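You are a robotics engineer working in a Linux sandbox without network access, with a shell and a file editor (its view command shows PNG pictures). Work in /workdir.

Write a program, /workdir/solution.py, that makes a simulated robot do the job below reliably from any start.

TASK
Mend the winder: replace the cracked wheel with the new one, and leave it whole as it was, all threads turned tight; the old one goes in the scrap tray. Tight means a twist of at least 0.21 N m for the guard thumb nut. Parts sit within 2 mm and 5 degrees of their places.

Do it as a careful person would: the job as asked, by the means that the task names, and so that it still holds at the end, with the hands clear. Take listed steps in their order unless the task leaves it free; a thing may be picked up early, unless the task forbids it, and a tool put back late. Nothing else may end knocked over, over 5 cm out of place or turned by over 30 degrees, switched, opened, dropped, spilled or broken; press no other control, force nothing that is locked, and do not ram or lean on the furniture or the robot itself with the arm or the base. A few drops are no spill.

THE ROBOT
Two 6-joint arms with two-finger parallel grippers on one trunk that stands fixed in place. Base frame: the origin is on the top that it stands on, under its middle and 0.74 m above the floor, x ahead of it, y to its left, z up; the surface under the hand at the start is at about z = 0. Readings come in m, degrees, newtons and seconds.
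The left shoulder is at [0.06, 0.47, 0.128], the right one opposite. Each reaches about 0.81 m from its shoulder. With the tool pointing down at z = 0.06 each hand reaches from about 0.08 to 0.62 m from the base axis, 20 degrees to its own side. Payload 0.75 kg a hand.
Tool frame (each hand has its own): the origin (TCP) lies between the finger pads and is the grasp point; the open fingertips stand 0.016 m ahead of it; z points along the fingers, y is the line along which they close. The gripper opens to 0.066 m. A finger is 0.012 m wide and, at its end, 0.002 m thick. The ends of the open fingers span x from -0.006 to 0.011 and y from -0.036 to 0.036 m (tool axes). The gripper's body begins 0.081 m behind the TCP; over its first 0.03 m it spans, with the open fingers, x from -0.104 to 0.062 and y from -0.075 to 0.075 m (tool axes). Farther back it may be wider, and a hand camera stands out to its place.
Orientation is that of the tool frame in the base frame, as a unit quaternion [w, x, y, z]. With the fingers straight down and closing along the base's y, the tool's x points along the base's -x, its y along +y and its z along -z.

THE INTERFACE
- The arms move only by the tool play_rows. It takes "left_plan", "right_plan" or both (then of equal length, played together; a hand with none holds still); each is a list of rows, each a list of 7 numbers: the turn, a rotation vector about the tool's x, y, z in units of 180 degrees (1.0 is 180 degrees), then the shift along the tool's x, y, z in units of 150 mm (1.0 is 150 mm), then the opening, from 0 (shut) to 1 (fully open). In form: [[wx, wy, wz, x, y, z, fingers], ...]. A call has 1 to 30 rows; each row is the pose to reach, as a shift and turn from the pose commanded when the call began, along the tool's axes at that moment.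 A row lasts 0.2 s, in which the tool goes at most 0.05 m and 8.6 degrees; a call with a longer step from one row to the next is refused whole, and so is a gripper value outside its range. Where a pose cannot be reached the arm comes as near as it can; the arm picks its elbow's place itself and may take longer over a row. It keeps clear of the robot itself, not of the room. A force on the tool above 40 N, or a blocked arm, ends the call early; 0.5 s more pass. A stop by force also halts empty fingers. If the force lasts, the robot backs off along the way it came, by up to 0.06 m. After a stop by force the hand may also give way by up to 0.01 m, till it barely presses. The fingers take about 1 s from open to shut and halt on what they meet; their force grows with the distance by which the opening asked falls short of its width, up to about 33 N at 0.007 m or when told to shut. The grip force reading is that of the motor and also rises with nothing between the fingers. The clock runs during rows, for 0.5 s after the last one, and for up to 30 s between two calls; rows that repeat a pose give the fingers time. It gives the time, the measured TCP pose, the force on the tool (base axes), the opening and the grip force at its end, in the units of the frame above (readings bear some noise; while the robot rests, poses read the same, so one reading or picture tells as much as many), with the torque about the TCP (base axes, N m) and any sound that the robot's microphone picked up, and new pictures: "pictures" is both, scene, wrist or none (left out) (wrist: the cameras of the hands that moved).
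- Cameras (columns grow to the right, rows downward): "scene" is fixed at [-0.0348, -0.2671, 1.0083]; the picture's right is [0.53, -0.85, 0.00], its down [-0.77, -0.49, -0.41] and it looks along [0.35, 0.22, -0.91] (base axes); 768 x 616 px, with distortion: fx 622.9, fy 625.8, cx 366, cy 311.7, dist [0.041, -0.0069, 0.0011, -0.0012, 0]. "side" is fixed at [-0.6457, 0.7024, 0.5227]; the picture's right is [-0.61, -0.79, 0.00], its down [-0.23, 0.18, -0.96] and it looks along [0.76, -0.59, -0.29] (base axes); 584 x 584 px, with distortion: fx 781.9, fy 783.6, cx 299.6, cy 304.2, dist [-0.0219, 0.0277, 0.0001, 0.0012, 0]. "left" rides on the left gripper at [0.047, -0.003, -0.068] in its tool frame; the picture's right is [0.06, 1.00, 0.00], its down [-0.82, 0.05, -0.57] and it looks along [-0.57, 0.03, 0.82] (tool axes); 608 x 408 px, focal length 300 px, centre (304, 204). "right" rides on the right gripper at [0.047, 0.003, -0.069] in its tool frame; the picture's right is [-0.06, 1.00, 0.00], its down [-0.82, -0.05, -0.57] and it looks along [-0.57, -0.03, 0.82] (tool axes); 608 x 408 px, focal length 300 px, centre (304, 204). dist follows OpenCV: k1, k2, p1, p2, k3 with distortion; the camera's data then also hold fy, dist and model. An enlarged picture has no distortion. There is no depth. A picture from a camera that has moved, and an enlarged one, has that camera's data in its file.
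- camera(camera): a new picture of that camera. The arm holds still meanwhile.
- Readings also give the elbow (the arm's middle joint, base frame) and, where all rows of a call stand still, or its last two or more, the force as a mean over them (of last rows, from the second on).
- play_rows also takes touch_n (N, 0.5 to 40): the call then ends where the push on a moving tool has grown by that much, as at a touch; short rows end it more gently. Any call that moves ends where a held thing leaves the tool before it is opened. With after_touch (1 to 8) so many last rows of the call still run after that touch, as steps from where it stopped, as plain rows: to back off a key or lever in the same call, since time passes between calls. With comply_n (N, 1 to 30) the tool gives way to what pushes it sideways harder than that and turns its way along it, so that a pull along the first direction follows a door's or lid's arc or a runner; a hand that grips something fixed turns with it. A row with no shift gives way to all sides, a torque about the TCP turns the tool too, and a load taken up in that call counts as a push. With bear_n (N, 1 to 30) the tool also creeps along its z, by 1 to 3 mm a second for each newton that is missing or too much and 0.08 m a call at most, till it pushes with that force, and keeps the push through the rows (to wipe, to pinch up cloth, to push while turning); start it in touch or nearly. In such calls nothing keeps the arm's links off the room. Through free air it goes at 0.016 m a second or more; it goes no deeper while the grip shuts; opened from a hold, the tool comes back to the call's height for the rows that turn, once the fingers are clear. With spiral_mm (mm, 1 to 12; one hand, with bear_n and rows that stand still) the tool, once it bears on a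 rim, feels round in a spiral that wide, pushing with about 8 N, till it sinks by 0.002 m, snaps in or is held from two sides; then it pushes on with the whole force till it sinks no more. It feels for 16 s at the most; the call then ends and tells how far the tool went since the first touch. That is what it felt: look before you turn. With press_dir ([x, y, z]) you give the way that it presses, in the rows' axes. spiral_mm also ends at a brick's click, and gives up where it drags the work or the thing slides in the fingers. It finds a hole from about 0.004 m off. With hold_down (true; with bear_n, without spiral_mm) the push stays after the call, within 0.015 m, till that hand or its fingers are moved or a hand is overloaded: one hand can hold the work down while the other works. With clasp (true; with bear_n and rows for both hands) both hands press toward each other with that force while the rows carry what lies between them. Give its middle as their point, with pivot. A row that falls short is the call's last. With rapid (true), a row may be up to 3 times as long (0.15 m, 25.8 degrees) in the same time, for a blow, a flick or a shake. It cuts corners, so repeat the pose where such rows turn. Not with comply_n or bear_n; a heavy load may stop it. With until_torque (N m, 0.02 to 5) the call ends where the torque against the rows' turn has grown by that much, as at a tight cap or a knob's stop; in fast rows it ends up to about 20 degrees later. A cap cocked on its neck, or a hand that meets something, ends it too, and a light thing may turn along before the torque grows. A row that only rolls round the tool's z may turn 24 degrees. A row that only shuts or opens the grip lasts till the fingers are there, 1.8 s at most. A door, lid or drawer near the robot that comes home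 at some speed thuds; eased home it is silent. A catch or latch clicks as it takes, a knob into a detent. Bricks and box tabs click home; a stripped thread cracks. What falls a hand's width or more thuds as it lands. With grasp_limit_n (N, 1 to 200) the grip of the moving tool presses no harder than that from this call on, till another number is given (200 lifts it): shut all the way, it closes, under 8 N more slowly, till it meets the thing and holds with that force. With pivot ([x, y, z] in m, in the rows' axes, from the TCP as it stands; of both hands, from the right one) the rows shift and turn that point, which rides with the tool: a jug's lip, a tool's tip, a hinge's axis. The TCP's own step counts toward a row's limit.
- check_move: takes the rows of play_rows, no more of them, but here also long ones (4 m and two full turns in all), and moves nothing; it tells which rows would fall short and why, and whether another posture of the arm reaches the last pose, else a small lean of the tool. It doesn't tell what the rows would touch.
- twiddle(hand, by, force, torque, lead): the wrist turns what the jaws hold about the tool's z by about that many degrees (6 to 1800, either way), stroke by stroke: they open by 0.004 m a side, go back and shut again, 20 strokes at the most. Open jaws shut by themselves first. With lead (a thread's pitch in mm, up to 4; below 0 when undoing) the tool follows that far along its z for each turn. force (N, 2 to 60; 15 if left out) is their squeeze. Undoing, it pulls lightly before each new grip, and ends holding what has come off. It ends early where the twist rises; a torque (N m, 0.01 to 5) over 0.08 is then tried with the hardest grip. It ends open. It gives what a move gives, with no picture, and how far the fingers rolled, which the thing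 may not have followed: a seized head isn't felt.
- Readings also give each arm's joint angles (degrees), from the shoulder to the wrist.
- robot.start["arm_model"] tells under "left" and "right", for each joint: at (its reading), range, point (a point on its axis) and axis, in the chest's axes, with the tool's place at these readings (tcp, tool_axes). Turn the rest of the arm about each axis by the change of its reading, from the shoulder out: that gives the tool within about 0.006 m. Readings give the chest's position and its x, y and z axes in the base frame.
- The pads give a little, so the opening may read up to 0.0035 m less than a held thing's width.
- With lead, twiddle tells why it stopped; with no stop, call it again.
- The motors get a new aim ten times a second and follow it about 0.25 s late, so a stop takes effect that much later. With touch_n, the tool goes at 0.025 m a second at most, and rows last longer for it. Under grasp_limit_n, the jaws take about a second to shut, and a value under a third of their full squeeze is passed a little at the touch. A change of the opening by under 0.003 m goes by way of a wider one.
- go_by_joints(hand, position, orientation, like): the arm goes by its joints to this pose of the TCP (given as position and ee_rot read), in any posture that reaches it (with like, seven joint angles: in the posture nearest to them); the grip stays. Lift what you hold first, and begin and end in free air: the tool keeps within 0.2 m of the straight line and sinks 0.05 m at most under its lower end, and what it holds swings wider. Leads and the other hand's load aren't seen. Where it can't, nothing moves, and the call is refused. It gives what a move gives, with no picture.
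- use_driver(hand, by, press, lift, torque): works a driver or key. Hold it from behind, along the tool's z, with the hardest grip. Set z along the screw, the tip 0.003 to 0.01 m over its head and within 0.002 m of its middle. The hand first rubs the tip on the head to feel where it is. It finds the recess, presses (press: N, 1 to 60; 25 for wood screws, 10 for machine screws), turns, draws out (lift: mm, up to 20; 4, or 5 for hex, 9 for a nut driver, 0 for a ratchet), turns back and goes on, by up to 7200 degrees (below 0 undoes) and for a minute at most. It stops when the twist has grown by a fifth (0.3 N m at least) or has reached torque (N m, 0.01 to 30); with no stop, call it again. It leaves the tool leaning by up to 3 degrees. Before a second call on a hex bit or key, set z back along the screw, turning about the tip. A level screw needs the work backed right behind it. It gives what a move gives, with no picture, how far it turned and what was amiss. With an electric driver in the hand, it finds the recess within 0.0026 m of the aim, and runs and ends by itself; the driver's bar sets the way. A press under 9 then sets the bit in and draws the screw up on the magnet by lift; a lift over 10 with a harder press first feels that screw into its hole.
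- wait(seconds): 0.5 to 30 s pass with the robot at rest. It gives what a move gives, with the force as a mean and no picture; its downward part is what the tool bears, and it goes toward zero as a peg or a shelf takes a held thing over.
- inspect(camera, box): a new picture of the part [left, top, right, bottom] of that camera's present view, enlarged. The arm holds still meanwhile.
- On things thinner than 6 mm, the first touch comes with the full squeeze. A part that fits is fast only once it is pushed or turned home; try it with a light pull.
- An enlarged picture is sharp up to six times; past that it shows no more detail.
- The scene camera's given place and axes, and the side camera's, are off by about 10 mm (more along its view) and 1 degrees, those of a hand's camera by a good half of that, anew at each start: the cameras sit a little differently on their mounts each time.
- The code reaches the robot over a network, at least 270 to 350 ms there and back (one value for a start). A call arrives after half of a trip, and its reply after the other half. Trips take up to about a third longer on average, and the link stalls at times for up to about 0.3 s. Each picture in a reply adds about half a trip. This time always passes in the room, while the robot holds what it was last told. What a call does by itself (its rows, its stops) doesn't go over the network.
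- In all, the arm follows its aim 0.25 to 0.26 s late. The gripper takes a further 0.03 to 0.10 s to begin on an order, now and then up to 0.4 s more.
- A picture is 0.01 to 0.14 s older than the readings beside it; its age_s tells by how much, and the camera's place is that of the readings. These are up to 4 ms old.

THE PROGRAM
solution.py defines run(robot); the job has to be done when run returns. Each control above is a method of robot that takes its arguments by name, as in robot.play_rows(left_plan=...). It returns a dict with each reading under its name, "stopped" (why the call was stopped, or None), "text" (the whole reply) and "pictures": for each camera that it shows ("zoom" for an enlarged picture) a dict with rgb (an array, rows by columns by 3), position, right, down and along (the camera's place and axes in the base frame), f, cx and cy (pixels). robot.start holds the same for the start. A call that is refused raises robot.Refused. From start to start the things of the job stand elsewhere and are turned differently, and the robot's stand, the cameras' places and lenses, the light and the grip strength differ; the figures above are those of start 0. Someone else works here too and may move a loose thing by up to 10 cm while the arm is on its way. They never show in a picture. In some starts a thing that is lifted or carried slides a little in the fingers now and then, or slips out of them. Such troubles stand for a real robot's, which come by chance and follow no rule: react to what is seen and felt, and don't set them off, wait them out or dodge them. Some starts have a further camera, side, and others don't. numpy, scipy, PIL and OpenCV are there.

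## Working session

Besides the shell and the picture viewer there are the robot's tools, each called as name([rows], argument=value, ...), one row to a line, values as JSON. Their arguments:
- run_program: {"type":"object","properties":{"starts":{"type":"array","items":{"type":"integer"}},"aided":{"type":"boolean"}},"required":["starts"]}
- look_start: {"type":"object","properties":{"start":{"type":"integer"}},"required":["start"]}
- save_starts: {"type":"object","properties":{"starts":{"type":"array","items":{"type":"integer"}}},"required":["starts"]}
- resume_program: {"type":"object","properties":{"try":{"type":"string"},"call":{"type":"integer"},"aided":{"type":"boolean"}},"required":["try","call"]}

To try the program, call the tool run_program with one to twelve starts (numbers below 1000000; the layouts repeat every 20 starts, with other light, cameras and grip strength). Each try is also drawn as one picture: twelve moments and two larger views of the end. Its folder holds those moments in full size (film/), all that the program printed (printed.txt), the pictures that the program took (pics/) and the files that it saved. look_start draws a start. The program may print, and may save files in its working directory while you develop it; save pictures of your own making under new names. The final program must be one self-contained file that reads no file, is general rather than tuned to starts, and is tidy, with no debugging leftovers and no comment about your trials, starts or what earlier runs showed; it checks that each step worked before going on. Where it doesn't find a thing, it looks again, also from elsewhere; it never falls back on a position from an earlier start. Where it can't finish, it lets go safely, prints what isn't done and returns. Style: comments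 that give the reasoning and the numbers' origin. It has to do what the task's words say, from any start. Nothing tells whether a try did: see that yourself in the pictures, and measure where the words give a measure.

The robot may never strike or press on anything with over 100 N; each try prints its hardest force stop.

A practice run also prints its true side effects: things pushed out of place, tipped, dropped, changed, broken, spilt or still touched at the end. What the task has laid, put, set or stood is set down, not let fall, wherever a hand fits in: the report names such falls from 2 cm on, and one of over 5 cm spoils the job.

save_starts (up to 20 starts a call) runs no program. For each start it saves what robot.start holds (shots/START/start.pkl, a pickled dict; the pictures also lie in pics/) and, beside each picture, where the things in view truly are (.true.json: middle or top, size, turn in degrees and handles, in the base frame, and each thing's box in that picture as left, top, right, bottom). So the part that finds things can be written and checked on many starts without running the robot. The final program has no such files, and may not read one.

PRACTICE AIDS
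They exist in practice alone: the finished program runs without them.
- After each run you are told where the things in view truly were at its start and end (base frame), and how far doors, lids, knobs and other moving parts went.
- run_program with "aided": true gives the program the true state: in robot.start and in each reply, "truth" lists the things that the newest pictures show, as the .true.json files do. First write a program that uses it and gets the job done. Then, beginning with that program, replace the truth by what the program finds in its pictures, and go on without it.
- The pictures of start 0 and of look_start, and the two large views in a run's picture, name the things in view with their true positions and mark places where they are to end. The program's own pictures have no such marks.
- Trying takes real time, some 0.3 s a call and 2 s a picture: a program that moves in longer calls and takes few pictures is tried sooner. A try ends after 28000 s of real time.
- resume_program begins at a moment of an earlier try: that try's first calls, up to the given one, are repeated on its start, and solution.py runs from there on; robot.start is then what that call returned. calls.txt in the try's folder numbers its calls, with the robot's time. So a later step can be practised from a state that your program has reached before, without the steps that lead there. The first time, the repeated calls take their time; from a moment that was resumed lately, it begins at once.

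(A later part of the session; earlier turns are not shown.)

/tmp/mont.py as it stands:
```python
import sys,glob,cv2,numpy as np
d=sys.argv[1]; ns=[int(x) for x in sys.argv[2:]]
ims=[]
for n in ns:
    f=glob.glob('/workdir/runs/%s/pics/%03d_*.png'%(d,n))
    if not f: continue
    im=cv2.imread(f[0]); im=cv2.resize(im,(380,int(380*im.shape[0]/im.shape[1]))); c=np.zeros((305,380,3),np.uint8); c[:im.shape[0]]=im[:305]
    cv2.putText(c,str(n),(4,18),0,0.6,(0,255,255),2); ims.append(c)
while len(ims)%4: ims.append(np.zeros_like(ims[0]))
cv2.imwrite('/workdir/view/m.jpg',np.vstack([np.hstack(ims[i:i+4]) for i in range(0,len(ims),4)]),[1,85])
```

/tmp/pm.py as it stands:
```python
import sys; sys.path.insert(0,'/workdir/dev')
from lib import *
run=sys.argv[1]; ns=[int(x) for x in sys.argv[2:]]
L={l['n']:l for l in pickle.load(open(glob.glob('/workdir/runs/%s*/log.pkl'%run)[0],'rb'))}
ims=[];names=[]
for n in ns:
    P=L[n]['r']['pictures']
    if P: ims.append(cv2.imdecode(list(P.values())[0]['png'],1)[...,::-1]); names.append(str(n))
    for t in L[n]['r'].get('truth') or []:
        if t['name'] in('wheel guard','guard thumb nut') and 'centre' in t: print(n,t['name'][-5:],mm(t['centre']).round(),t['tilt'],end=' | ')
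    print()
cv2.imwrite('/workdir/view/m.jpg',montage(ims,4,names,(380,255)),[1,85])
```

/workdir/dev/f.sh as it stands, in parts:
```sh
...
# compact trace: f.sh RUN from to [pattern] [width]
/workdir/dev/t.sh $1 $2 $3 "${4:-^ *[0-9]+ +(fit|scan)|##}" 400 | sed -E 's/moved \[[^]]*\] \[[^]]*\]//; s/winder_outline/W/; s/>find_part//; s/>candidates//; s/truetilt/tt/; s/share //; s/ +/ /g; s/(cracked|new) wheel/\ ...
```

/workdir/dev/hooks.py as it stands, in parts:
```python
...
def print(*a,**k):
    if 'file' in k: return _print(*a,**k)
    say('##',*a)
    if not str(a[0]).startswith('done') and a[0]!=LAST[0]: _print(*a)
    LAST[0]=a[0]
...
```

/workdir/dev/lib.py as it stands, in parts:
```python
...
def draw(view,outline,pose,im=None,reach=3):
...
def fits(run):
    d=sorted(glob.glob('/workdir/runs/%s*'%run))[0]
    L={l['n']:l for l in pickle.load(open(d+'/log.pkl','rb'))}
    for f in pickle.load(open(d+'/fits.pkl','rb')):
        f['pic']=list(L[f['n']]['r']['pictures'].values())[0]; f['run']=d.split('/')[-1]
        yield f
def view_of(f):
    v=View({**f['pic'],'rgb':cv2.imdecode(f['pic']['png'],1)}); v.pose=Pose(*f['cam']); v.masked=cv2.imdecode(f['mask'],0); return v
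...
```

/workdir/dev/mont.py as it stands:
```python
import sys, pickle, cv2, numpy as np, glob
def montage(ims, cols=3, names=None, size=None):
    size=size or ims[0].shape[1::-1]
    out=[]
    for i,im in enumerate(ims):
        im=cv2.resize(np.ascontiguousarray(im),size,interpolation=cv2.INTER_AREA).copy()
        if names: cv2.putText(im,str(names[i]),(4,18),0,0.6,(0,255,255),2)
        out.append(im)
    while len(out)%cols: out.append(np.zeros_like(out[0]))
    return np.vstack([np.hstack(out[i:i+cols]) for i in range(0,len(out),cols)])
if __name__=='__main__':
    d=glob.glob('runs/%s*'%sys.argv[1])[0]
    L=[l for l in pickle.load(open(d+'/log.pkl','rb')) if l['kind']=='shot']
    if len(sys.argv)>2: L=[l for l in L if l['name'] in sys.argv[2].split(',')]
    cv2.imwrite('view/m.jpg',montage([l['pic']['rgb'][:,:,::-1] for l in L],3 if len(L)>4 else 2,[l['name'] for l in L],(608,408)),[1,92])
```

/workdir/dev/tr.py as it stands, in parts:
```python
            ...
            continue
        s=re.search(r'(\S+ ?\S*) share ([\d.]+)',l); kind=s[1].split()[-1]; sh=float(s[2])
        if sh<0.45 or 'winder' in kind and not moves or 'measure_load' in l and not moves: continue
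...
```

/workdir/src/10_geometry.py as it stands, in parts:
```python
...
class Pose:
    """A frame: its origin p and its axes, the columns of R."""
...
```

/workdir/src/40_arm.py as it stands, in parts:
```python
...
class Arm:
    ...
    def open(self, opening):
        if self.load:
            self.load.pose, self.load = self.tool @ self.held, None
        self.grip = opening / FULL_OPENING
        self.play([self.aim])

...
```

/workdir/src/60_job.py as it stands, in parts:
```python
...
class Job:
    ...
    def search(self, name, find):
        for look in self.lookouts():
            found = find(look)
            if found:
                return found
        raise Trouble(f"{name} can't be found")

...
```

run_program(starts=[1035,2024,2096,2098,2148,2158,2076,2124,2036,2140,2146,2068], aided=true)

```text
start 1035: the program ran to its end; ended at 421 s after 242 calls; force stops 3, the hardest at 51 N; side effects: bw worn is still touched; picture: runs/045_start1035/film.png
truly, at the start (base frame, m): new wheel middle [0.15, 0.278, 0.007], turned -144.0 degrees; wheel guard middle [0.145, 0.08, 0.059], turned -90.0 degrees; guard thumb nut middle [0.145, 0.08, 0.079], turned -90.0 degrees; scrap tray top [0.125, -0.16, 0.004], turned -90.0 degrees; flask cup middle [0.465, -0.46, 0.232], turned -90.0 degrees; vacuum flask middle [0.465, -0.46, 0.127], turned -90.0 degrees; leaflet middle [0.373, 0.154, 0.133], turned -85.0 degrees
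truly, at the end (base frame, m): new wheel middle [0.15, 0.278, 0.007], turned -144.0 degrees; wheel guard middle [0.009, 0.231, 0.013], turned -114.0 degrees; guard thumb nut middle [0.226, 0.089, 0.008], turned -34.0 degrees; cracked wheel middle [0.145, 0.08, 0.058], turned -127.0 degrees; scrap tray top [0.125, -0.16, 0.004], turned -90.0 degrees; flask cup middle [0.465, -0.46, 0.232], turned -90.0 degrees; leaflet middle [0.373, 0.154, 0.133], turned -85.0 degrees; scrap tray middle [0.125, -0.16, 0.013], turned -90.0 degrees; vacuum flask middle [0.465, -0.46, 0.127], turned -90.0 degrees
the cracked wheel slipped out of the fingers; trying again
the left arm met something on its way; trying again
stopped, as the left arm met something on its way. Not done: put the cracked wheel in the tray; fit the new wheel; fit the guard; screw the nut on tight; look it all over
the hand can't withdraw, as the left arm met something on its way
real s 521

start 2024: the program ran to its end; ended at 707 s after 428 calls; force stops 0; side effects: none; picture: runs/045_start2024/film.png
truly, at the start (base frame, m): new wheel middle [0.169, 0.259, 0.007], turned -157.0 degrees; wheel guard middle [0.145, -0.02, 0.059], turned -90.0 degrees; guard thumb nut middle [0.145, -0.02, 0.079], turned -90.0 degrees; scrap tray top [0.125, -0.26, 0.004], turned -90.0 degrees; leaflet middle [0.369, 0.083, 0.133], turned -78.0 degrees; scrap tray middle [0.125, -0.26, 0.013], turned -90.0 degrees; flask cup middle [0.465, -0.56, 0.232], turned -90.0 degrees
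truly, at the end (base frame, m): new wheel middle [0.145, -0.02, 0.058], turned 135.0 degrees; wheel guard middle [0.145, -0.021, 0.059], turned 157.0 degrees; guard thumb nut middle [0.145, -0.02, 0.079], turned -48.0 degrees; cracked wheel middle [0.117, -0.258, 0.011], turned -59.0 degrees; scrap tray top [0.125, -0.26, 0.004], turned -90.0 degrees; flask cup middle [0.465, -0.56, 0.232], turned -90.0 degrees; vacuum flask middle [0.465, -0.56, 0.127], turned -90.0 degrees; scrap tray middle [0.125, -0.26, 0.013], turned -90.0 degrees; leaflet middle [0.369, 0.083, 0.133], turned -78.0 degrees
the nut bears 0.48 N m
real s 734

start 2096: the program ran to its end; ended at 1010 s after 471 calls; force stops 0; side effects: none; picture: runs/045_start2096/film.png
truly, at the start (base frame, m): new wheel middle [0.072, 0.254, 0.007], turned -90.0 degrees; wheel guard middle [0.145, 0.08, 0.059], turned -90.0 degrees; guard thumb nut middle [0.145, 0.08, 0.079], turned -90.0 degrees; flask cup middle [0.465, -0.46, 0.232], turned -90.0 degrees; vacuum flask middle [0.465, -0.46, 0.127], turned -90.0 degrees; calculator middle [0.415, 0.62, 0.01], turned -100.0 degrees; leaflet middle [0.376, 0.089, 0.133], turned -89.0 degrees
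truly, at the end (base frame, m): new wheel middle [0.072, 0.254, 0.007], turned -90.0 degrees; wheel guard middle [0.206, 0.256, 0.013], turned -108.0 degrees; guard thumb nut middle [0.048, 0.173, 0.008], turned 2.0 degrees; cracked wheel middle [0.216, -0.05, 0.007], turned -136.0 degrees; flask cup middle [0.465, -0.46, 0.232], turned -90.0 degrees; vacuum flask middle [0.465, -0.46, 0.127], turned -90.0 degrees; calculator middle [0.415, 0.62, 0.01], turned -100.0 degrees; scrap tray middle [0.125, -0.16, 0.013], turned -90.0 degrees; leaflet middle [0.376, 0.089, 0.133], turned -89.0 degrees
stopped, as the cracked wheel can't be grasped. Not done: put the cracked wheel in the tray; fit the new wheel; fit the guard; screw the nut on tight; look it all over
real s 1210

start 2098: the program ran to its end; ended at 790 s after 495 calls; force stops 0; side effects: none; picture: runs/045_start2098/film.png
truly, at the start (base frame, m): new wheel middle [0.162, 0.35, 0.007], turned 40.0 degrees; wheel guard middle [0.145, 0.08, 0.059], turned -90.0 degrees; guard thumb nut middle [0.145, 0.08, 0.079], turned -90.0 degrees; scrap tray top [0.125, -0.16, 0.004], turned -90.0 degrees; flask cup middle [0.465, -0.46, 0.232], turned -90.0 degrees; vacuum flask middle [0.465, -0.46, 0.127], turned -90.0 degrees; leaflet middle [0.354, 0.205, 0.133], turned -79.0 degrees; calculator middle [0.415, 0.62, 0.01], turned -100.0 degrees
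truly, at the end (base frame, m): new wheel middle [0.145, 0.08, 0.058], turned 66.0 degrees; wheel guard middle [0.145, 0.08, 0.059], turned -88.0 degrees; guard thumb nut middle [0.145, 0.08, 0.079], turned 57.0 degrees; cracked wheel middle [0.123, -0.163, 0.011], turned -61.0 degrees; scrap tray top [0.125, -0.16, 0.004], turned -90.0 degrees; flask cup middle [0.465, -0.46, 0.232], turned -90.0 degrees; vacuum flask middle [0.465, -0.46, 0.127], turned -90.0 degrees; leaflet middle [0.354, 0.205, 0.133], turned -79.0 degrees; calculator middle [0.415, 0.62, 0.01], turned -100.0 degrees
the nut bears 0.37 N m
real s 823

start 2148: the program ran to its end; ended at 702 s after 433 calls; force stops 0; side effects: none; picture: runs/045_start2148/film.png
truly, at the start (base frame, m): new wheel middle [0.171, 0.244, 0.007], turned 51.0 degrees; wheel guard middle [0.145, 0.03, 0.059], turned -90.0 degrees; guard thumb nut middle [0.145, 0.03, 0.079], turned -90.0 degrees; leaflet middle [0.374, -0.009, 0.133], turned -83.0 degrees; scrap tray middle [0.125, -0.21, 0.013], turned -90.0 degrees
truly, at the end (base frame, m): new wheel middle [0.145, 0.03, 0.058], turned 71.0 degrees; wheel guard middle [0.145, 0.031, 0.059], turned -109.0 degrees; guard thumb nut middle [0.145, 0.03, 0.079], turned 74.0 degrees; cracked wheel middle [0.126, -0.205, 0.011], turned -63.0 degrees; scrap tray top [0.126, -0.202, 0.004], turned -90.0 degrees; flask cup middle [0.465, -0.51, 0.232], turned -90.0 degrees; vacuum flask middle [0.465, -0.51, 0.127], turned -90.0 degrees; scrap tray middle [0.126, -0.202, 0.013], turned -90.0 degrees
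the nut bears 0.34 N m
real s 742

start 2158: the program ran to its end; ended at 685 s after 443 calls; force stops 0; side effects: none; picture: runs/045_start2158/film.png
truly, at the start (base frame, m): new wheel middle [0.162, 0.35, 0.007], turned 40.0 degrees; wheel guard middle [0.145, 0.08, 0.059], turned -90.0 degrees; guard thumb nut middle [0.145, 0.08, 0.079], turned -90.0 degrees; scrap tray top [0.125, -0.16, 0.004], turned -90.0 degrees; flask cup middle [0.465, -0.46, 0.232], turned -90.0 degrees; leaflet middle [0.354, 0.205, 0.133], turned -79.0 degrees; vacuum flask middle [0.465, -0.46, 0.127], turned -90.0 degrees
truly, at the end (base frame, m): new wheel middle [0.145, 0.08, 0.058], turned 62.0 degrees; wheel guard middle [0.145, 0.08, 0.059], turned -79.0 degrees; guard thumb nut middle [0.145, 0.08, 0.079], turned 140.0 degrees; cracked wheel middle [0.119, -0.163, 0.011], turned -55.0 degrees; scrap tray top [0.125, -0.16, 0.004], turned -90.0 degrees; flask cup middle [0.465, -0.46, 0.232], turned -90.0 degrees; vacuum flask middle [0.465, -0.46, 0.127], turned -90.0 degrees; leaflet middle [0.354, 0.205, 0.133], turned -79.0 degrees; calculator middle [0.415, 0.62, 0.01], turned -100.0 degrees; scrap tray middle [0.125, -0.16, 0.013], turned -90.0 degrees
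the nut bears 0.46 N m
real s 755

start 2076: the program ran to its end; ended at 659 s after 448 calls; force stops 0; side effects: none; picture: runs/045_start2076/film.png
truly, at the start (base frame, m): new wheel middle [0.072, 0.254, 0.007], turned -90.0 degrees; wheel guard middle [0.145, 0.08, 0.059], turned -90.0 degrees; guard thumb nut middle [0.145, 0.08, 0.079], turned -90.0 degrees; scrap tray top [0.125, -0.16, 0.004], turned -90.0 degrees; flask cup middle [0.465, -0.46, 0.232], turned -90.0 degrees; vacuum flask middle [0.465, -0.46, 0.127], turned -90.0 degrees; leaflet middle [0.376, 0.089, 0.133], turned -89.0 degrees; calculator middle [0.415, 0.62, 0.01], turned -100.0 degrees
truly, at the end (base frame, m): new wheel middle [0.145, 0.08, 0.058], turned -34.0 degrees; wheel guard middle [0.145, 0.08, 0.059], turned -80.0 degrees; guard thumb nut middle [0.145, 0.08, 0.079], turned 159.0 degrees; cracked wheel middle [0.122, -0.16, 0.011], turned -81.0 degrees; scrap tray top [0.125, -0.16, 0.004], turned -90.0 degrees; flask cup middle [0.465, -0.46, 0.232], turned -90.0 degrees; vacuum flask middle [0.465, -0.46, 0.127], turned -90.0 degrees; leaflet middle [0.376, 0.089, 0.133], turned -89.0 degrees; scrap tray middle [0.125, -0.16, 0.013], turned -90.0 degrees
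the nut bears 0.36 N m
real s 678

start 2124: the program ran to its end; ended at 647 s after 437 calls; force stops 0; side effects: none; picture: runs/045_start2124/film.png
truly, at the start (base frame, m): new wheel middle [0.169, 0.259, 0.007], turned -157.0 degrees; wheel guard middle [0.145, -0.02, 0.059], turned -90.0 degrees; guard thumb nut middle [0.145, -0.02, 0.079], turned -90.0 degrees; scrap tray top [0.125, -0.26, 0.004], turned -90.0 degrees; leaflet middle [0.369, 0.083, 0.133], turned -78.0 degrees; scrap tray middle [0.125, -0.26, 0.013], turned -90.0 degrees; flask cup middle [0.465, -0.56, 0.232], turned -90.0 degrees
truly, at the end (base frame, m): new wheel middle [0.145, -0.02, 0.058], turned 81.0 degrees; wheel guard middle [0.145, -0.02, 0.059], turned 149.0 degrees; guard thumb nut middle [0.145, -0.02, 0.079], turned -56.0 degrees; cracked wheel middle [0.133, -0.259, 0.011], turned -64.0 degrees; scrap tray top [0.125, -0.261, 0.004], turned -90.0 degrees; flask cup middle [0.465, -0.56, 0.232], turned -90.0 degrees; vacuum flask middle [0.465, -0.56, 0.127], turned -90.0 degrees; scrap tray middle [0.125, -0.261, 0.013], turned -90.0 degrees; leaflet middle [0.369, 0.083, 0.133], turned -78.0 degrees
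the nut bears 0.34 N m
real s 671

start 2036: the program ran to its end; ended at 619 s after 424 calls; force stops 0; side effects: none; picture: runs/045_start2036/film.png
truly, at the start (base frame, m): new wheel middle [0.072, 0.254, 0.007], turned -90.0 degrees; wheel guard middle [0.145, 0.08, 0.059], turned -90.0 degrees; guard thumb nut middle [0.145, 0.08, 0.079], turned -90.0 degrees; scrap tray top [0.125, -0.16, 0.004], turned -90.0 degrees; flask cup middle [0.465, -0.46, 0.232], turned -90.0 degrees; vacuum flask middle [0.465, -0.46, 0.127], turned -90.0 degrees; calculator middle [0.415, 0.62, 0.01], turned -100.0 degrees; leaflet middle [0.376, 0.089, 0.133], turned -89.0 degrees
truly, at the end (base frame, m): new wheel middle [0.145, 0.08, 0.058], turned -29.0 degrees; wheel guard middle [0.145, 0.08, 0.059], turned 140.0 degrees; guard thumb nut middle [0.145, 0.08, 0.079], turned -165.0 degrees; cracked wheel middle [0.126, -0.159, 0.011], turned -57.0 degrees; scrap tray top [0.125, -0.16, 0.004], turned -90.0 degrees; flask cup middle [0.465, -0.46, 0.232], turned -90.0 degrees; vacuum flask middle [0.465, -0.46, 0.127], turned -90.0 degrees; scrap tray middle [0.125, -0.16, 0.013], turned -90.0 degrees; leaflet middle [0.376, 0.089, 0.133], turned -89.0 degrees
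the nut bears 0.41 N m
real s 656

start 2140: the program ran to its end; ended at 667 s after 442 calls; force stops 0; side effects: none; picture: runs/045_start2140/film.png
truly, at the start (base frame, m): new wheel middle [0.298, 0.292, 0.007], turned 17.0 degrees; wheel guard middle [0.295, 0.08, 0.059], turned -90.0 degrees; guard thumb nut middle [0.295, 0.08, 0.079], turned -90.0 degrees; scrap tray top [0.275, -0.16, 0.004], turned -90.0 degrees; scrap tray middle [0.275, -0.16, 0.013], turned -90.0 degrees; leaflet middle [0.547, 0.097, 0.133], turned -87.0 degrees
truly, at the end (base frame, m): new wheel middle [0.295, 0.08, 0.058], turned 18.0 degrees; wheel guard middle [0.295, 0.08, 0.059], turned -101.0 degrees; guard thumb nut middle [0.295, 0.08, 0.079], turned -122.0 degrees; cracked wheel middle [0.275, -0.16, 0.011], turned -78.0 degrees; scrap tray top [0.275, -0.16, 0.004], turned -90.0 degrees; flask cup middle [0.615, -0.46, 0.232], turned -90.0 degrees; vacuum flask middle [0.615, -0.46, 0.127], turned -90.0 degrees; scrap tray middle [0.275, -0.16, 0.013], turned -90.0 degrees
the nut bears 0.36 N m
real s 716

start 2146: the program ran to its end; ended at 676 s after 441 calls; force stops 0; side effects: none; picture: runs/045_start2146/film.png
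truly, at the start (base frame, m): new wheel middle [0.317, -0.029, 0.007], turned -109.0 degrees; wheel guard middle [0.195, 0.03, 0.059], turned -90.0 degrees; guard thumb nut middle [0.195, 0.03, 0.079], turned -90.0 degrees; scrap tray top [0.175, -0.21, 0.004], turned -90.0 degrees; scrap tray middle [0.175, -0.21, 0.013], turned -90.0 degrees; leaflet middle [0.475, 0.009, 0.133], turned -89.0 degrees; flask cup middle [0.515, -0.51, 0.232], turned -90.0 degrees; vacuum flask middle [0.515, -0.51, 0.127], turned -90.0 degrees
truly, at the end (base frame, m): new wheel middle [0.195, 0.03, 0.058], turned 168.0 degrees; wheel guard middle [0.195, 0.031, 0.059], turned -53.0 degrees; guard thumb nut middle [0.195, 0.03, 0.079], turned 76.0 degrees; cracked wheel middle [0.174, -0.211, 0.011], turned -63.0 degrees; scrap tray top [0.175, -0.211, 0.004], turned -90.0 degrees; flask cup middle [0.515, -0.51, 0.232], turned -90.0 degrees; vacuum flask middle [0.515, -0.51, 0.127], turned -90.0 degrees; scrap tray middle [0.175, -0.211, 0.013], turned -90.0 degrees
the nut bears 0.34 N m
real s 714

start 2068: the program ran to its end; ended at 676 s after 431 calls; force stops 0; side effects: none; picture: runs/045_start2068/film.png
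truly, at the start (base frame, m): new wheel middle [0.171, 0.244, 0.007], turned 51.0 degrees; wheel guard middle [0.145, 0.03, 0.059], turned -90.0 degrees; guard thumb nut middle [0.145, 0.03, 0.079], turned -90.0 degrees; scrap tray top [0.125, -0.21, 0.004], turned -90.0 degrees; leaflet middle [0.374, -0.009, 0.133], turned -83.0 degrees; scrap tray middle [0.125, -0.21, 0.013], turned -90.0 degrees
truly, at the end (base frame, m): new wheel middle [0.145, 0.03, 0.058], turned 72.0 degrees; wheel guard middle [0.145, 0.03, 0.059], turned -110.0 degrees; guard thumb nut middle [0.145, 0.03, 0.079], turned 80.0 degrees; cracked wheel middle [0.125, -0.21, 0.011], turned -62.0 degrees; scrap tray top [0.125, -0.21, 0.004], turned -90.0 degrees; flask cup middle [0.465, -0.51, 0.232], turned -90.0 degrees; vacuum flask middle [0.465, -0.51, 0.127], turned -90.0 degrees; scrap tray middle [0.125, -0.21, 0.013], turned -90.0 degrees
the nut bears 0.33 N m
real s 697
```

```bash
cd /workdir && cp keep/final_c.py solution.py && python3 dev/tr.py 045:1035 196 245 m | cut -c1-170
```

```text
199 T  cracked wheel 0.57 at [11 11 68] t65 y0 ERR [11 11 10] true 0 173.0
200 r pick>open p 118 -527 313 lag -2 2 -4 F 3 0 2 o65.8 
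203 r travel>go p 122 -114 183 lag 0 4 -3 F -4 -8 -3 o65.8 
204 r travel>go p 12 10 136 lag 2 3 -9 F -2 -12 -3 o65.8 
205 winder 0.78 
206 T  cracked wheel 0.76 at [-2 0 55] t28 y170 ERR [-2 0 -3] true 0 173.0
208 r travel>go p 176 -370 268 lag 0 1 -10 F 3 3 4 o65.8 
209 r travel>go p 119 -527 314 lag -1 1 -3 F 3 1 2 o65.8 
210 l pick>open p 117 378 311 lag 2 -1 1 F 1 0 0 o66.0 
213 l travel>go p 3 18 119 lag 1 -1 -1 F -1 6 -2 o66.0 
214 l travel>go p -2 5 112 lag -1 -5 1 F 0 7 0 o66.0 
215 winder 0.86 
216 T  cracked wheel 0.60 at [-1 -0 60] t28 y78 ERR [-1 -0 2] true 0 173.0
217 l grasp>open p -3 2 112 lag 0 -5 2 F -1 6 -1 o54.8 
220 l travel>go p 0 2 115 lag 0 -3 2 F 1 -2 1 o54.8 
221 l centre>nudge p -2 0 115 lag 0 -2 4 F -1 0 0 o54.8 
222 l lower>nudge p 0 -3 115 lag 0 -3 4 F 0 -1 2 o54.8 
223 l lower>nudge p 0 0 110 lag -1 0 -3 F 1 -2 2 o54.8 
224 l lower>nudge p 0 0 105 lag -1 0 -3 F 0 -1 3 o54.8 
225 l lower>nudge p -1 0 99 lag -2 0 -5 F 1 -1 4 o54.8 
226 l lower>nudge p -1 -1 93 lag -2 0 -4 F 0 0 2 o54.8 
227 l lower>nudge p -1 0 87 lag -2 1 -5 F 1 -1 3 o54.8 
228 winder 0.93 
229 T  cracked wheel 0.63 at [ 0 1 60] t40 y80 ERR [0 1 2] true 0 173.0
230 l lower>nudge p 0 1 80 lag -1 1 -4 F 1 -2 2 o54.8 
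231 l lower>nudge p 0 1 75 lag -1 0 -4 F 0 -1 2 o54.8 
232 l lower>nudge p 0 2 67 lag -1 0 -4 F 0 1 1 o54.8 
233 winder 0.88 
234 T  cracked wheel 0.44 at [ 2 3 58] t59 y76 ERR [2 3 0] true 0 173.0
235 l centre>nudge p 0 2 66 lag -2 -1 -3 F 0 -1 2 o54.8 
236 l centre>nudge p 0 3 62 lag 0 0 -2 F 0 -4 1 o54.8 
237 l shut_on>open p 3 3 62 lag 1 0 2 F 2 -4 -4 o41.5 
238 l rise>go p 4 7 66 lag -2 0 2 F 0 1 0 o42.8 stopped in row 3 (left hand):
## the left arm met something on its way; trying again
239 l rise>go p 4 6 66 lag 0 0 0 F 1 -2 0 o51.4 stopped in row 3 (left hand):
## stopped, as the left arm met something on its way. Not done: put th
242 l travel>go p 6 6 72 lag 0 0 0 F 1 -1 2 o48.2 stopped in row 3 (left hand):
## the hand can't withdraw, as the left arm met something on its way
```

```bash
cd /workdir && python3 dev/tr.py 045:2096 205 290 | cut -c1-150 | head -50; grep -n "take_stock\|find_winder\|correction" runs/045_start2096/trace.txt | grep fit | cut -c1-150 | head -12
```

```text
216 wheel 0.83 [70 -130 13] t1 ERR [-1 0 -1] tt 0
236 wheel 0.80 [73 -130 10] t2 ERR [2 0 -4] tt 0
253 wheel 0.78 [72 -130 14] t1 ERR [0 0 0] tt 0
270 wheel 0.89 [71 -129 15] t2 ERR [0 1 1] tt 0
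279 wheel 0.45 [12 26 79] t35 ERR [-59 156 66] tt 0
287 wheel 0.78 [70 -129 19] t2 ERR [-1 1 5] tt 0
4:   4    fit search>take_stock>find_leaflet leaflet_outline share 1.00 moved [ 3.2 -4.8  0.6] [-0.1  3.1  1.3] 
6:   4    fit search>take_stock>find_winder winder_outline share 0.72 moved [-2.5 -1.  -0.2] [-0.1  0.  -0. ] 
8:   4    fit search>take_stock>find_tray tray_outline share 0.97 moved [2.8 3.6 0.1] [-0.   0.   0.1] 
9:   4    fit search>take_stock>find_tray tray_outline share 0.20 moved [-4.2  2.3 -0.9] [0.  0.  0.8] 
12:   6    fit search>take_stock>correction winder_outline share 0.92 moved [  1.2  -9.2 -11.1] [ 2.1 -2.7 -0.1] 
14:   6    fit search>take_stock>find_tray tray_outline share 0.00 moved [0. 0. 0.] [0. 0. 0.] 
15:   6    fit search>take_stock>find_tray tray_outline share 0.30 moved [-3.3 -0.   0.3] [-0.1 -0.  -9.3] 
21:  10    fit search>take_stock>correction winder_outline share 0.96 moved [-0.4 -4.6 -6.8] [ 1.3 -3.   0.6] 
26:  12    fit search>take_stock>find_tray tray_outline share 0.30 moved [-2.8 -0.1  0.3] [-0.  -0.  -7.9] 
27:  12    fit search>take_stock>find_tray tray_outline share 0.17 moved [ 8.5 -0.8 -0.6] [0.  0.  9.9] 
30:  14    fit search>take_stock>correction winder_outline share 0.80 moved [ 1.  -2.2 -1.3] [ 0.6 -2.   0.5] 
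34:  16    fit search>take_stock>correction winder_outline share 0.80 moved [-0.5  4.8 -7.4] [ 1.3 -2.9  0.5] 
```

```bash
cd /workdir && python3 dev/tr.py 045:1035 170 199 m | cut -c1-130; grep -E "^ (19[5-9]) " runs/045_start1035/trace.txt | grep -v "share 0\.[0-3]" | cut -c1-170; echo; grep -E "^ (21[4-9]|22[0-9]) " runs/045_start2096/trace.txt | cut -c1-150 | head -30; python3 /tmp/pm.py 045_start1035 184 186 188 190 192 199 206 216 229 234 >/dev/null
```

```text
170 r lower>nudge p -1 0 88 lag -4 1 21 F 2 15 1 o55.0 
171 winder 1.00 
172 wheel 0.86 [0 0 64] t1 ERR [0 0 0] tt 0
173 r lower>nudge p 0 0 89 lag -3 1 21 F 2 9 1 o55.0 
174 r lower>nudge p 1 0 89 lag -2 1 15 F 0 -6 -1 o55.0 
175 r lower>nudge p 0 -1 84 lag -3 1 9 F -1 -11 -2 o55.0 
176 r lower>nudge p 0 1 82 lag -4 2 8 F 0 0 1 o55.0 
177 r lower>nudge p -1 0 77 lag -4 1 3 F 0 2 2 o55.0 
178 r lower>nudge p 0 0 71 lag -3 1 3 F 0 2 2 o55.0 
179 winder 0.94 
180 wheel 0.85 [0 0 65] t1 ERR [0 0 0] tt 0
181 r shut_on>open p 1 -1 66 lag -2 0 3 F -1 -4 1 o36.7 
182 r rise>go p 4 -2 120 lag -3 1 8 F 2 8 2 o0.0 stopped in row 5 (right hand):
## the cracked wheel slipped out of the fingers; trying again
183 r back_off>open p 3 -2 119 lag 0 0 0 F 0 8 2 o38.0 
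184 r rise>go p 4 -3 136 lag 0 0 0 F 1 2 -3 o38.0 
186 r travel>go p 172 -384 274 lag 0 1 8 F 4 4 2 o38.0 
187 r travel>go p 120 -526 314 lag -2 1 -5 F 4 2 3 o38.0 
199 T  cracked wheel 0.57 at [11 11 68] t65 y0 ERR [11 11 10] true 0 173.0
 196    fit confirm>make_out>fits cracked wheel share 0.40 moved [-3.9 -0.  -1.4] [0.4 0.1 0.7] at [-10.5 136.    9.2] tilt 73.9 ERR [-10.5 136.  -55.3] truetilt 0
 198    scan find>find_part>candidates [0.99, 0.97, 0.92, 0.91, 0.88, 0.77]
 199    fit find_part>confirm>make_out tumbled cracked wheel 0.57 at [11. 11. 68.] t65 y0 ERR [11. 11. 10.] true 0 173.0

 214 l   370 put_down_nearby>put_down>open 1 p 69.3 -129.0 20.3 lag -2 3 0 F -2.9 7.6 -0.9 M 0.04 o 54.7 
 215 l   372 put_down>rise>go 5 p 70.5 -129.7 68.0 lag -2 2 0 F 0.0 -0.9 -3.2 M -0.02 o 54.7 
 216    fit confirm>make_out>fits cracked wheel share 0.83 moved [ 0.4  0.8 -0.7] [-0.6 -0.4 -0. ] at [  70.1 -129.6   12.6] tilt 0.8 ERR [-0.9  0.4 -
 218 l   380 park>travel>go 30 p 127.8 255.4 247.4 lag -1 1 12 F 1.5 -1.6 -1.4 M -0.01 o 54.7 
 219 l   383 park>travel>go 10 p 141.6 375.7 303.9 lag -2 1 5 F -2.1 0.0 -3.7 M -0.05 o 54.7 
 220 r   384 bring>pick>open 1 p 141.7 -525.2 308.7 lag -1 0 0 F -0.1 -0.1 0.6 M 0.01 o 66.0 
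 223 r   393 pick>travel>go 30 p 112.3 -165.8 179.8 lag 1 1 1 F -3.0 -8.9 -1.9 M -0.02 o 66.0 
 224 r   396 pick>travel>go 10 p 70.5 -132.7 79.3 lag 1 3 7 F -1.0 -5.1 21.2 M 0.24 o 66.0 
 225    fit confirm>make_out>fits cracked wheel share 0.00 moved [0. 0. 0.] [0. 0. 0.] at [  70.1 -129.6   12.6] tilt 0.0 ERR [-0.9  0.4 -0.9] truetil
 225    fit confirm>make_out>fits cracked wheel share 0.01 moved [-3.8  0.7  0.7] [0. 0. 0.] at [  66.3 -128.9   13.3] tilt 0.0 ERR [-4.7  1.1 -0.2] t
 225    fit confirm>make_out>fits cracked wheel share 0.00 moved [0. 0. 0.] [ 0. -0. -0.] at [  70.1 -129.6   12.6] tilt 28.6 ERR [-0.9  0.4 -0.9] tru
 225    fit confirm>make_out>fits cracked wheel share 0.01 moved [-3.2 -1.5 -0.1] [-0.2  0.4  0. ] at [  66.9 -131.1   12.5] tilt 29.0 ERR [-4.1 -1.1 
 225    fit confirm>make_out>fits cracked wheel share 0.05 moved [-0.8  5.3  2.7] [ 2.1 24.4 -1.6] at [  66.1 -125.8   15.2] tilt 53.4 ERR [-4.9  4.2 
 225    fit confirm>make_out>fits cracked wheel share 0.00 moved [0. 0. 0.] [-0.  0.  0.] at [  70.1 -129.6   12.6] tilt 28.6 ERR [-0.9  0.4 -0.9] tru
 225    fit confirm>make_out>fits cracked wheel share 0.00 moved [0. 0. 0.] [ 0. -0. -0.] at [  70.1 -129.6   12.6] tilt 28.6 ERR [-0.9  0.4 -0.9] tru
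 225    fit confirm>make_out>fits cracked wheel share 0.00 moved [0. 0. 0.] [0. 0. 0.] at [  70.1 -129.6   12.6] tilt 28.6 ERR [-0.9  0.4 -0.9] trueti
 225    fit confirm>make_out>fits cracked wheel share 0.00 moved [0. 0. 0.] [0. 0. 0.] at [  70.1 -129.6   12.6] tilt 28.6 ERR [-0.9  0.4 -0.9] trueti
 225    fit confirm>make_out>fits cracked wheel share 0.05 moved [-9.9 20.  10.1] [-2.4 12.4 -4.6] at [  60.2 -109.5   22.7] tilt 27.6 ERR [-10.8  20.
 225    fit confirm>make_out>fits cracked wheel share 0.04 moved [-0.7  1.2  0.8] [ 4.5  9.3 -4.5] at [  59.5 -108.3   23.5] tilt 24.9 ERR [-11.5  21.
 225    fit confirm>make_out>fits cracked wheel share 0.01 moved [-1.4 10.1  6.2] [ 1.1 -0.2  0.6] at [  68.7 -119.4   18.8] tilt 28.9 ERR [-2.3 10.6 
 225    fit confirm>make_out>fits cracked wheel share 0.07 moved [-33.1   1.    9.8] [  0.5 -75.7  -2.8] at [  35.6 -118.4   28.5] tilt 104.6 ERR [-35
 225    fit confirm>make_out>fits cracked wheel share 0.17 moved [ 3.3  0.4 -0.3] [ 1.7  8.9 -6.1] at [  38.9 -118.    28.2] tilt 95.6 ERR [-32.1  12.
 225    fit confirm>make_out>fits cracked wheel share 0.00 moved [0. 0. 0.] [ 0. -0. -0.] at [  70.1 -129.6   12.6] tilt 28.6 ERR [-0.9  0.4 -0.9] tru
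 225    fit confirm>make_out>fits cracked wheel share 0.01 moved [-0.4  0.7  0.4] [0.2 0.1 0.1] at [  69.7 -128.9   12.9] tilt 28.8 ERR [-1.3  1.1 -0.
 225    fit confirm>make_out>fits cracked wheel share 0.00 moved [0. 0. 0.] [ 0. -0. -0.] at [  69.7 -128.9   12.9] tilt 28.8 ERR [-1.3  1.1 -0.6] tru
 225    fit confirm>make_out>fits cracked wheel share 0.02 moved [-15.4   9.    8.1] [1.2 1.7 0.4] at [  54.7 -120.6   20.6] tilt 30.5 ERR [-16.3   9.
 225    fit confirm>make_out>fits cracked wheel share 0.03 moved [ 5.   6.5 -3.8] [57.1 41.5 -2.6] at [  59.8 -114.1   16.8] tilt 100.9 ERR [-11.2  15
 225    fit confirm>make_out>fits cracked wheel share 0.05 moved [-3.   0.1  0.8] [ 1.1  2.2 -5.2] at [  56.7 -114.    17.6] tilt 102.9 ERR [-14.3  16
 226    scan see>find_part>candidates [0.92]
 226    scan see>find_part>candidates [0.95, 0.9, 0.82, 0.78, 0.77, 0.75]
```

View /workdir/view/m.jpg

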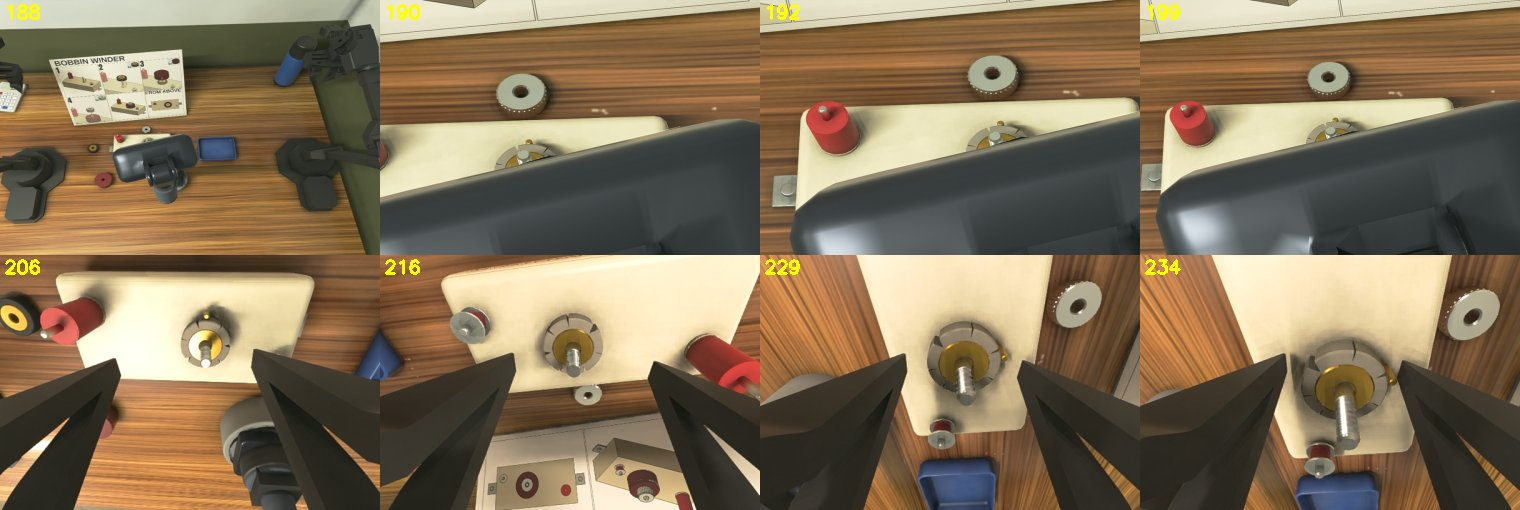

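```bash
cd /workdir && grep -E "^ (238|239|24[0-2]) " runs/045_start1035/trace.txt | cut -c1-420; echo; grep -E "^ *[0-9]+ r " runs/045_start2096/trace.txt | head -24 | cut -c1-125; grep -E "calibrate|get_bearings>correction|find_tray tray" runs/045_start2096/trace.txt | cut -c1-150; python3 /tmp/pm.py 045_start2096 4 16 21 23 225 226 245 246 >/dev/null
```

```text
 238 l   416 lift>rise>go 7 p 4.1 6.7 65.8 lag -2 0 2 F -0.1 0.8 0.0 M 0.04 o 42.8 stopped in row 3 (left hand): the force on the tool passed its limit at 49 N (the readings are from after the stop); the commanded pose is now the mea stops so far: 1, the hardest at 49 N
 239 l   417 back_off>rise>go 3 p 4.4 5.9 66.3 lag 0 0 0 F 1.0 -2.2 0.4 M 0.03 o 51.4 stopped in row 3 (left hand): the force on the tool passed its limit at 47 N (the readings are from after the stop); the commanded pose is now the mea stops so far: 2, the hardest at 49 N
 242 l   420 put_down>travel>go 30 p 6.0 6.0 72.4 lag 0 0 0 F 0.7 -1.1 2.0 M 0.07 o 48.2 stopped in row 3 (left hand): the force on the tool passed its limit at 51 N (the readings are from after the stop); the commanded pose is now the mea stops so far: 3, the hardest at 51 N

   2 r     4 survey>go 5 p 267.9 -450.9 313.4 lag 0 0 0 F -0.1 -0.1 2.2 M 0.04 o 65.9 
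 155 r   274 take_over>get_bearings>open 1 p 141.4 -524.7 310.3 lag 2 1 -3 F -0.9 -0.7 -1.1 M -0.02 o 50.2 
 156 r   275 take_over>get_bearings>open 1 p 141.4 -524.7 310.3 lag 1 1 0 F -0.5 -0.9 -0.6 M 0.03 o 66.0 
 158 r   283 get_bearings>travel>go 30 p 119.1 -119.8 276.8 lag 1 1 0 F -4.5 -9.8 -5.8 M 0.04 o 66.0 
 159 r   288 get_bearings>travel>go 17 p -25.3 18.4 185.7 lag 2 1 4 F -0.3 0.1 2.3 M 0.01 o 66.0 
 163 r   290 bring>pick>open 1 p -30.8 -62.4 200.8 lag 0 2 4 F 0.2 -0.1 1.2 M -0.01 o 66.0 
 166 r   295 pick>travel>go 17 p 1.2 -7.8 113.0 lag 0 2 5 F 0.4 -2.3 1.5 M 0.0 o 66.0 
 175 r   313 park>travel>go 30 p 162.7 -174.7 338.0 lag -2 4 8 F -1.9 -4.1 -4.8 M 0.03 o 66.0 
 176 r   319 park>travel>go 25 p 143.5 -524.3 309.5 lag 2 -4 12 F 4.0 2.1 2.9 M -0.02 o 66.0 
 220 r   384 bring>pick>open 1 p 141.7 -525.2 308.7 lag -1 0 0 F -0.1 -0.1 0.6 M 0.01 o 66.0 
 223 r   393 pick>travel>go 30 p 112.3 -165.8 179.8 lag 1 1 1 F -3.0 -8.9 -1.9 M -0.02 o 66.0 
 224 r   396 pick>travel>go 10 p 70.5 -132.7 79.3 lag 1 3 7 F -1.0 -5.1 21.2 M 0.24 o 66.0 
 233 r   424 park>travel>go 30 p 201.6 -427.4 309.3 lag 0 3 -10 F 5.3 4.2 2.9 M -0.02 o 66.0 
 234 r   426 park>travel>go 9 p 143.7 -522.7 310.9 lag -3 -2 5 F 4.8 2.7 2.8 M -0.03 o 66.0 
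 237 r   433 bring>pick>open 1 p 143.3 -523.1 310.3 lag -1 -1 -1 F 2.1 2.0 2.1 M -0.05 o 66.0 
 240 r   441 pick>travel>go 30 p 114.6 -165.8 179.5 lag -1 -1 0 F -2.6 -8.1 -2.6 M 0.0 o 66.0 
 241 r   444 pick>travel>go 10 p 73.1 -132.6 79.5 lag 1 4 8 F -1.4 -3.6 21.5 M 0.21 o 65.9 
 250 r   472 park>travel>go 30 p 203.1 -428.2 311.0 lag -1 3 -10 F 4.7 3.3 2.7 M 0.02 o 66.0 
 251 r   475 park>travel>go 9 p 144.4 -524.4 309.2 lag -4 -2 4 F 4.0 2.4 3.8 M -0.02 o 66.0 
 254 r   481 bring>pick>open 1 p 144.3 -524.5 308.2 lag -2 0 1 F 2.8 2.1 2.8 M -0.01 o 66.0 
 257 r   489 pick>travel>go 30 p 113.4 -168.2 183.7 lag -2 0 2 F -2.7 -8.1 -2.4 M -0.01 o 66.0 
 258 r   492 pick>travel>go 10 p 70.5 -131.4 79.5 lag 2 6 5 F -1.5 -2.8 19.6 M 0.28 o 66.0 
 267 r   520 park>travel>go 30 p 201.3 -428.2 309.7 lag 1 2 -9 F 5.4 4.1 2.7 M 0.01 o 66.0 
 268 r   523 park>travel>go 9 p 144.5 -524.3 309.8 lag -2 -2 5 F 2.9 2.7 3.5 M -0.01 o 66.0 
   4    fit search>take_stock>find_tray tray_outline share 0.97 moved [2.8 3.6 0.1] [-0.   0.   0.1] 
   4    fit search>take_stock>find_tray tray_outline share 0.20 moved [-4.2  2.3 -0.9] [0.  0.  0.8] 
   6    fit search>take_stock>find_tray tray_outline share 0.00 moved [0. 0. 0.] [0. 0. 0.] 
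   6    fit search>take_stock>find_tray tray_outline share 0.30 moved [-3.3 -0.   0.3] [-0.1 -0.  -9.3] 
  12    fit search>take_stock>find_tray tray_outline share 0.30 moved [-2.8 -0.1  0.3] [-0.  -0.  -7.9] 
  12    fit search>take_stock>find_tray tray_outline share 0.17 moved [ 8.5 -0.8 -0.6] [0.  0.  9.9] 
  16    fit search>take_stock>find_tray tray_outline share 0.57 moved [-0.   3.  -0.6] [0.  0.  0.1] 
  27    fit take_over>get_bearings>calibrate <lambda> share 0.93 moved [4.  1.9 1.2] [ 0.2 -0.3  0.5] 
  28    scan get_bearings>correction>candidates [0.93, 0.38]
  28    fit take_over>get_bearings>correction winder_outline share 0.71 moved [-1.  -4.1  5.6] [-0.9 -3.3 -1.5] 
 161    fit take_over>get_bearings>calibrate <lambda> share 0.97 moved [-4.4 -2.7  5.4] [ 0.2 -0.2 -0.4] 
 162    scan get_bearings>correction>candidates [0.43]
 162    fit take_over>get_bearings>correction winder_outline share 0.57 moved [ 14.5   8.7 -14.3] [-1.9 -4.7 -0.5] 
```

View /workdir/view/m.jpg

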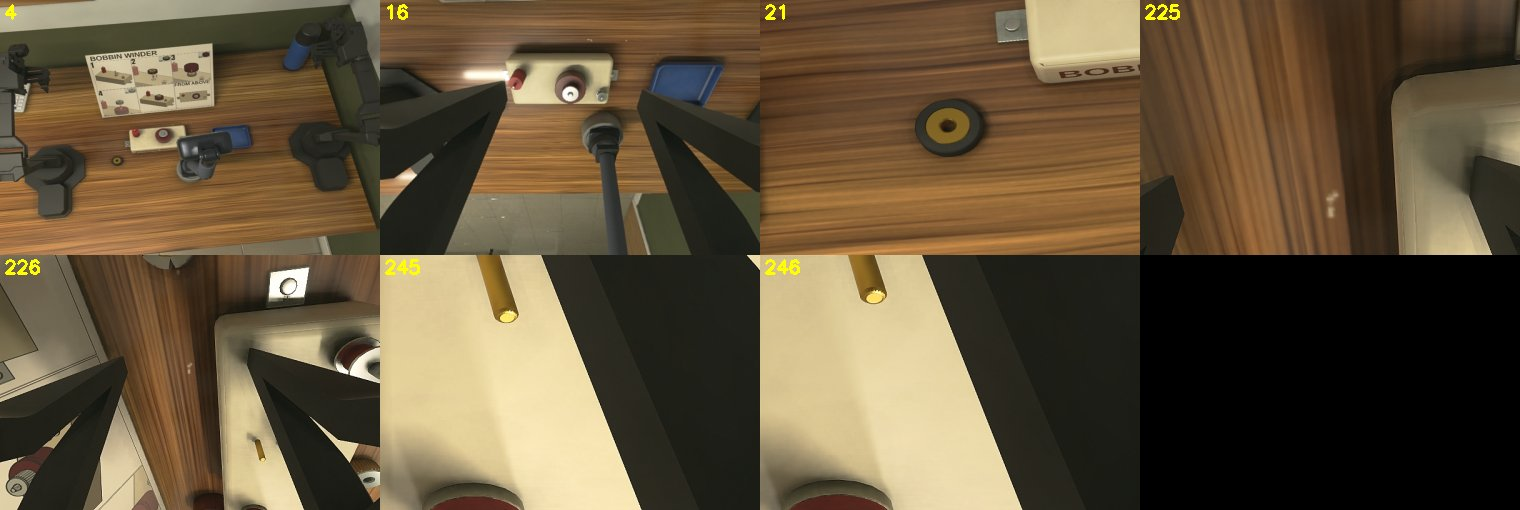

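```bash
cd /workdir && cat > /tmp/b1.py <<'EOF'
import sys; sys.path.insert(0,'/workdir/dev')
from lib import *
import re
ims=[]
for f in fits('045_start2096'):
    if f['n'] in (28,162) and f['kind']=='winder_outline':
        v=view_of(f); ims.append(draw(v,winder_outline,Pose(*f['got'])))
cv2.imwrite('view/m.jpg',np.hstack(ims))
rows=[]
for t in sorted(glob.glob('runs/*/trace.txt')):
    sc=None
    for l in open(t):
        if 'get_bearings' in l and ' scan ' in l: sc=eval(l[l.index('['):]); k=0
        if 'get_bearings' in l and ' scan ' in l and not sc: rows.append((0,0,t[5:-10]))
        if 'get_bearings' in l and 'winder_outline share' in l and sc is not None and 'travel' not in l:
            rows.append((sc[k] if k<len(sc) else -1,float(re.search(r'share ([\d.]+)',l)[1]),t[5:-10])); k+=1
print(len(rows)); print(sorted(rows,key=lambda r:r[0]*r[1])[:16])
EOF
python3 /tmp/b1.py; python3 dev/tr.py 045:2096 163 215 | cut -c1-120;  grep -E "^ 16[6-9] .*winder_outline" runs/045_start2096/trace.txt | cut -c1-150
```

```text
135
[(0, 0, '033_start229'), (0, 0, '034_start229'), (0, 0, '034_start234'), (0, 0, '034_start234'), (0, 0, '034_start237'), (0, 0, '037_start270'), (0.33, 0.74, '032_start202'), (0.43, 0.57, '045_start2096'), (0.45, 0.62, '033_start225'), (0.38, 0.74, '034_start239'), (0.49, 0.61, '033_start230'), (0.44, 0.69, '032_start203'), (0.42, 0.79, '036_start259'), (0.46, 0.78, '037_start266'), (0.84, 0.45, '036_start253'), (0.57, 0.71, '037_start264')]
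178 wheel 0.78 [1 0 65] t1 ERR [1 0 0] tt 0
185 wheel 0.83 [0 1 64] t1 ERR [0 1 0] tt 0
196 wheel 0.86 [0 0 64] t1 ERR [0 0 0] tt 0
201 wheel 0.88 [0 0 64] t1 ERR [0 0 0] tt 0
202 l shut_on>open p 0 1 71 lag -2 2 -4 F 0 1 6 o36.5 
 167    fit see>sight><genexpr> winder_outline share 0.22 moved [-1.4 -0.1  0.5] [ 0.5 -0.2  2. ] 
 167    fit see>sight><genexpr> winder_outline share 0.41 moved [ 2.2 -0.7 13.8] [ 3.2 -0.6  1.6] 
```

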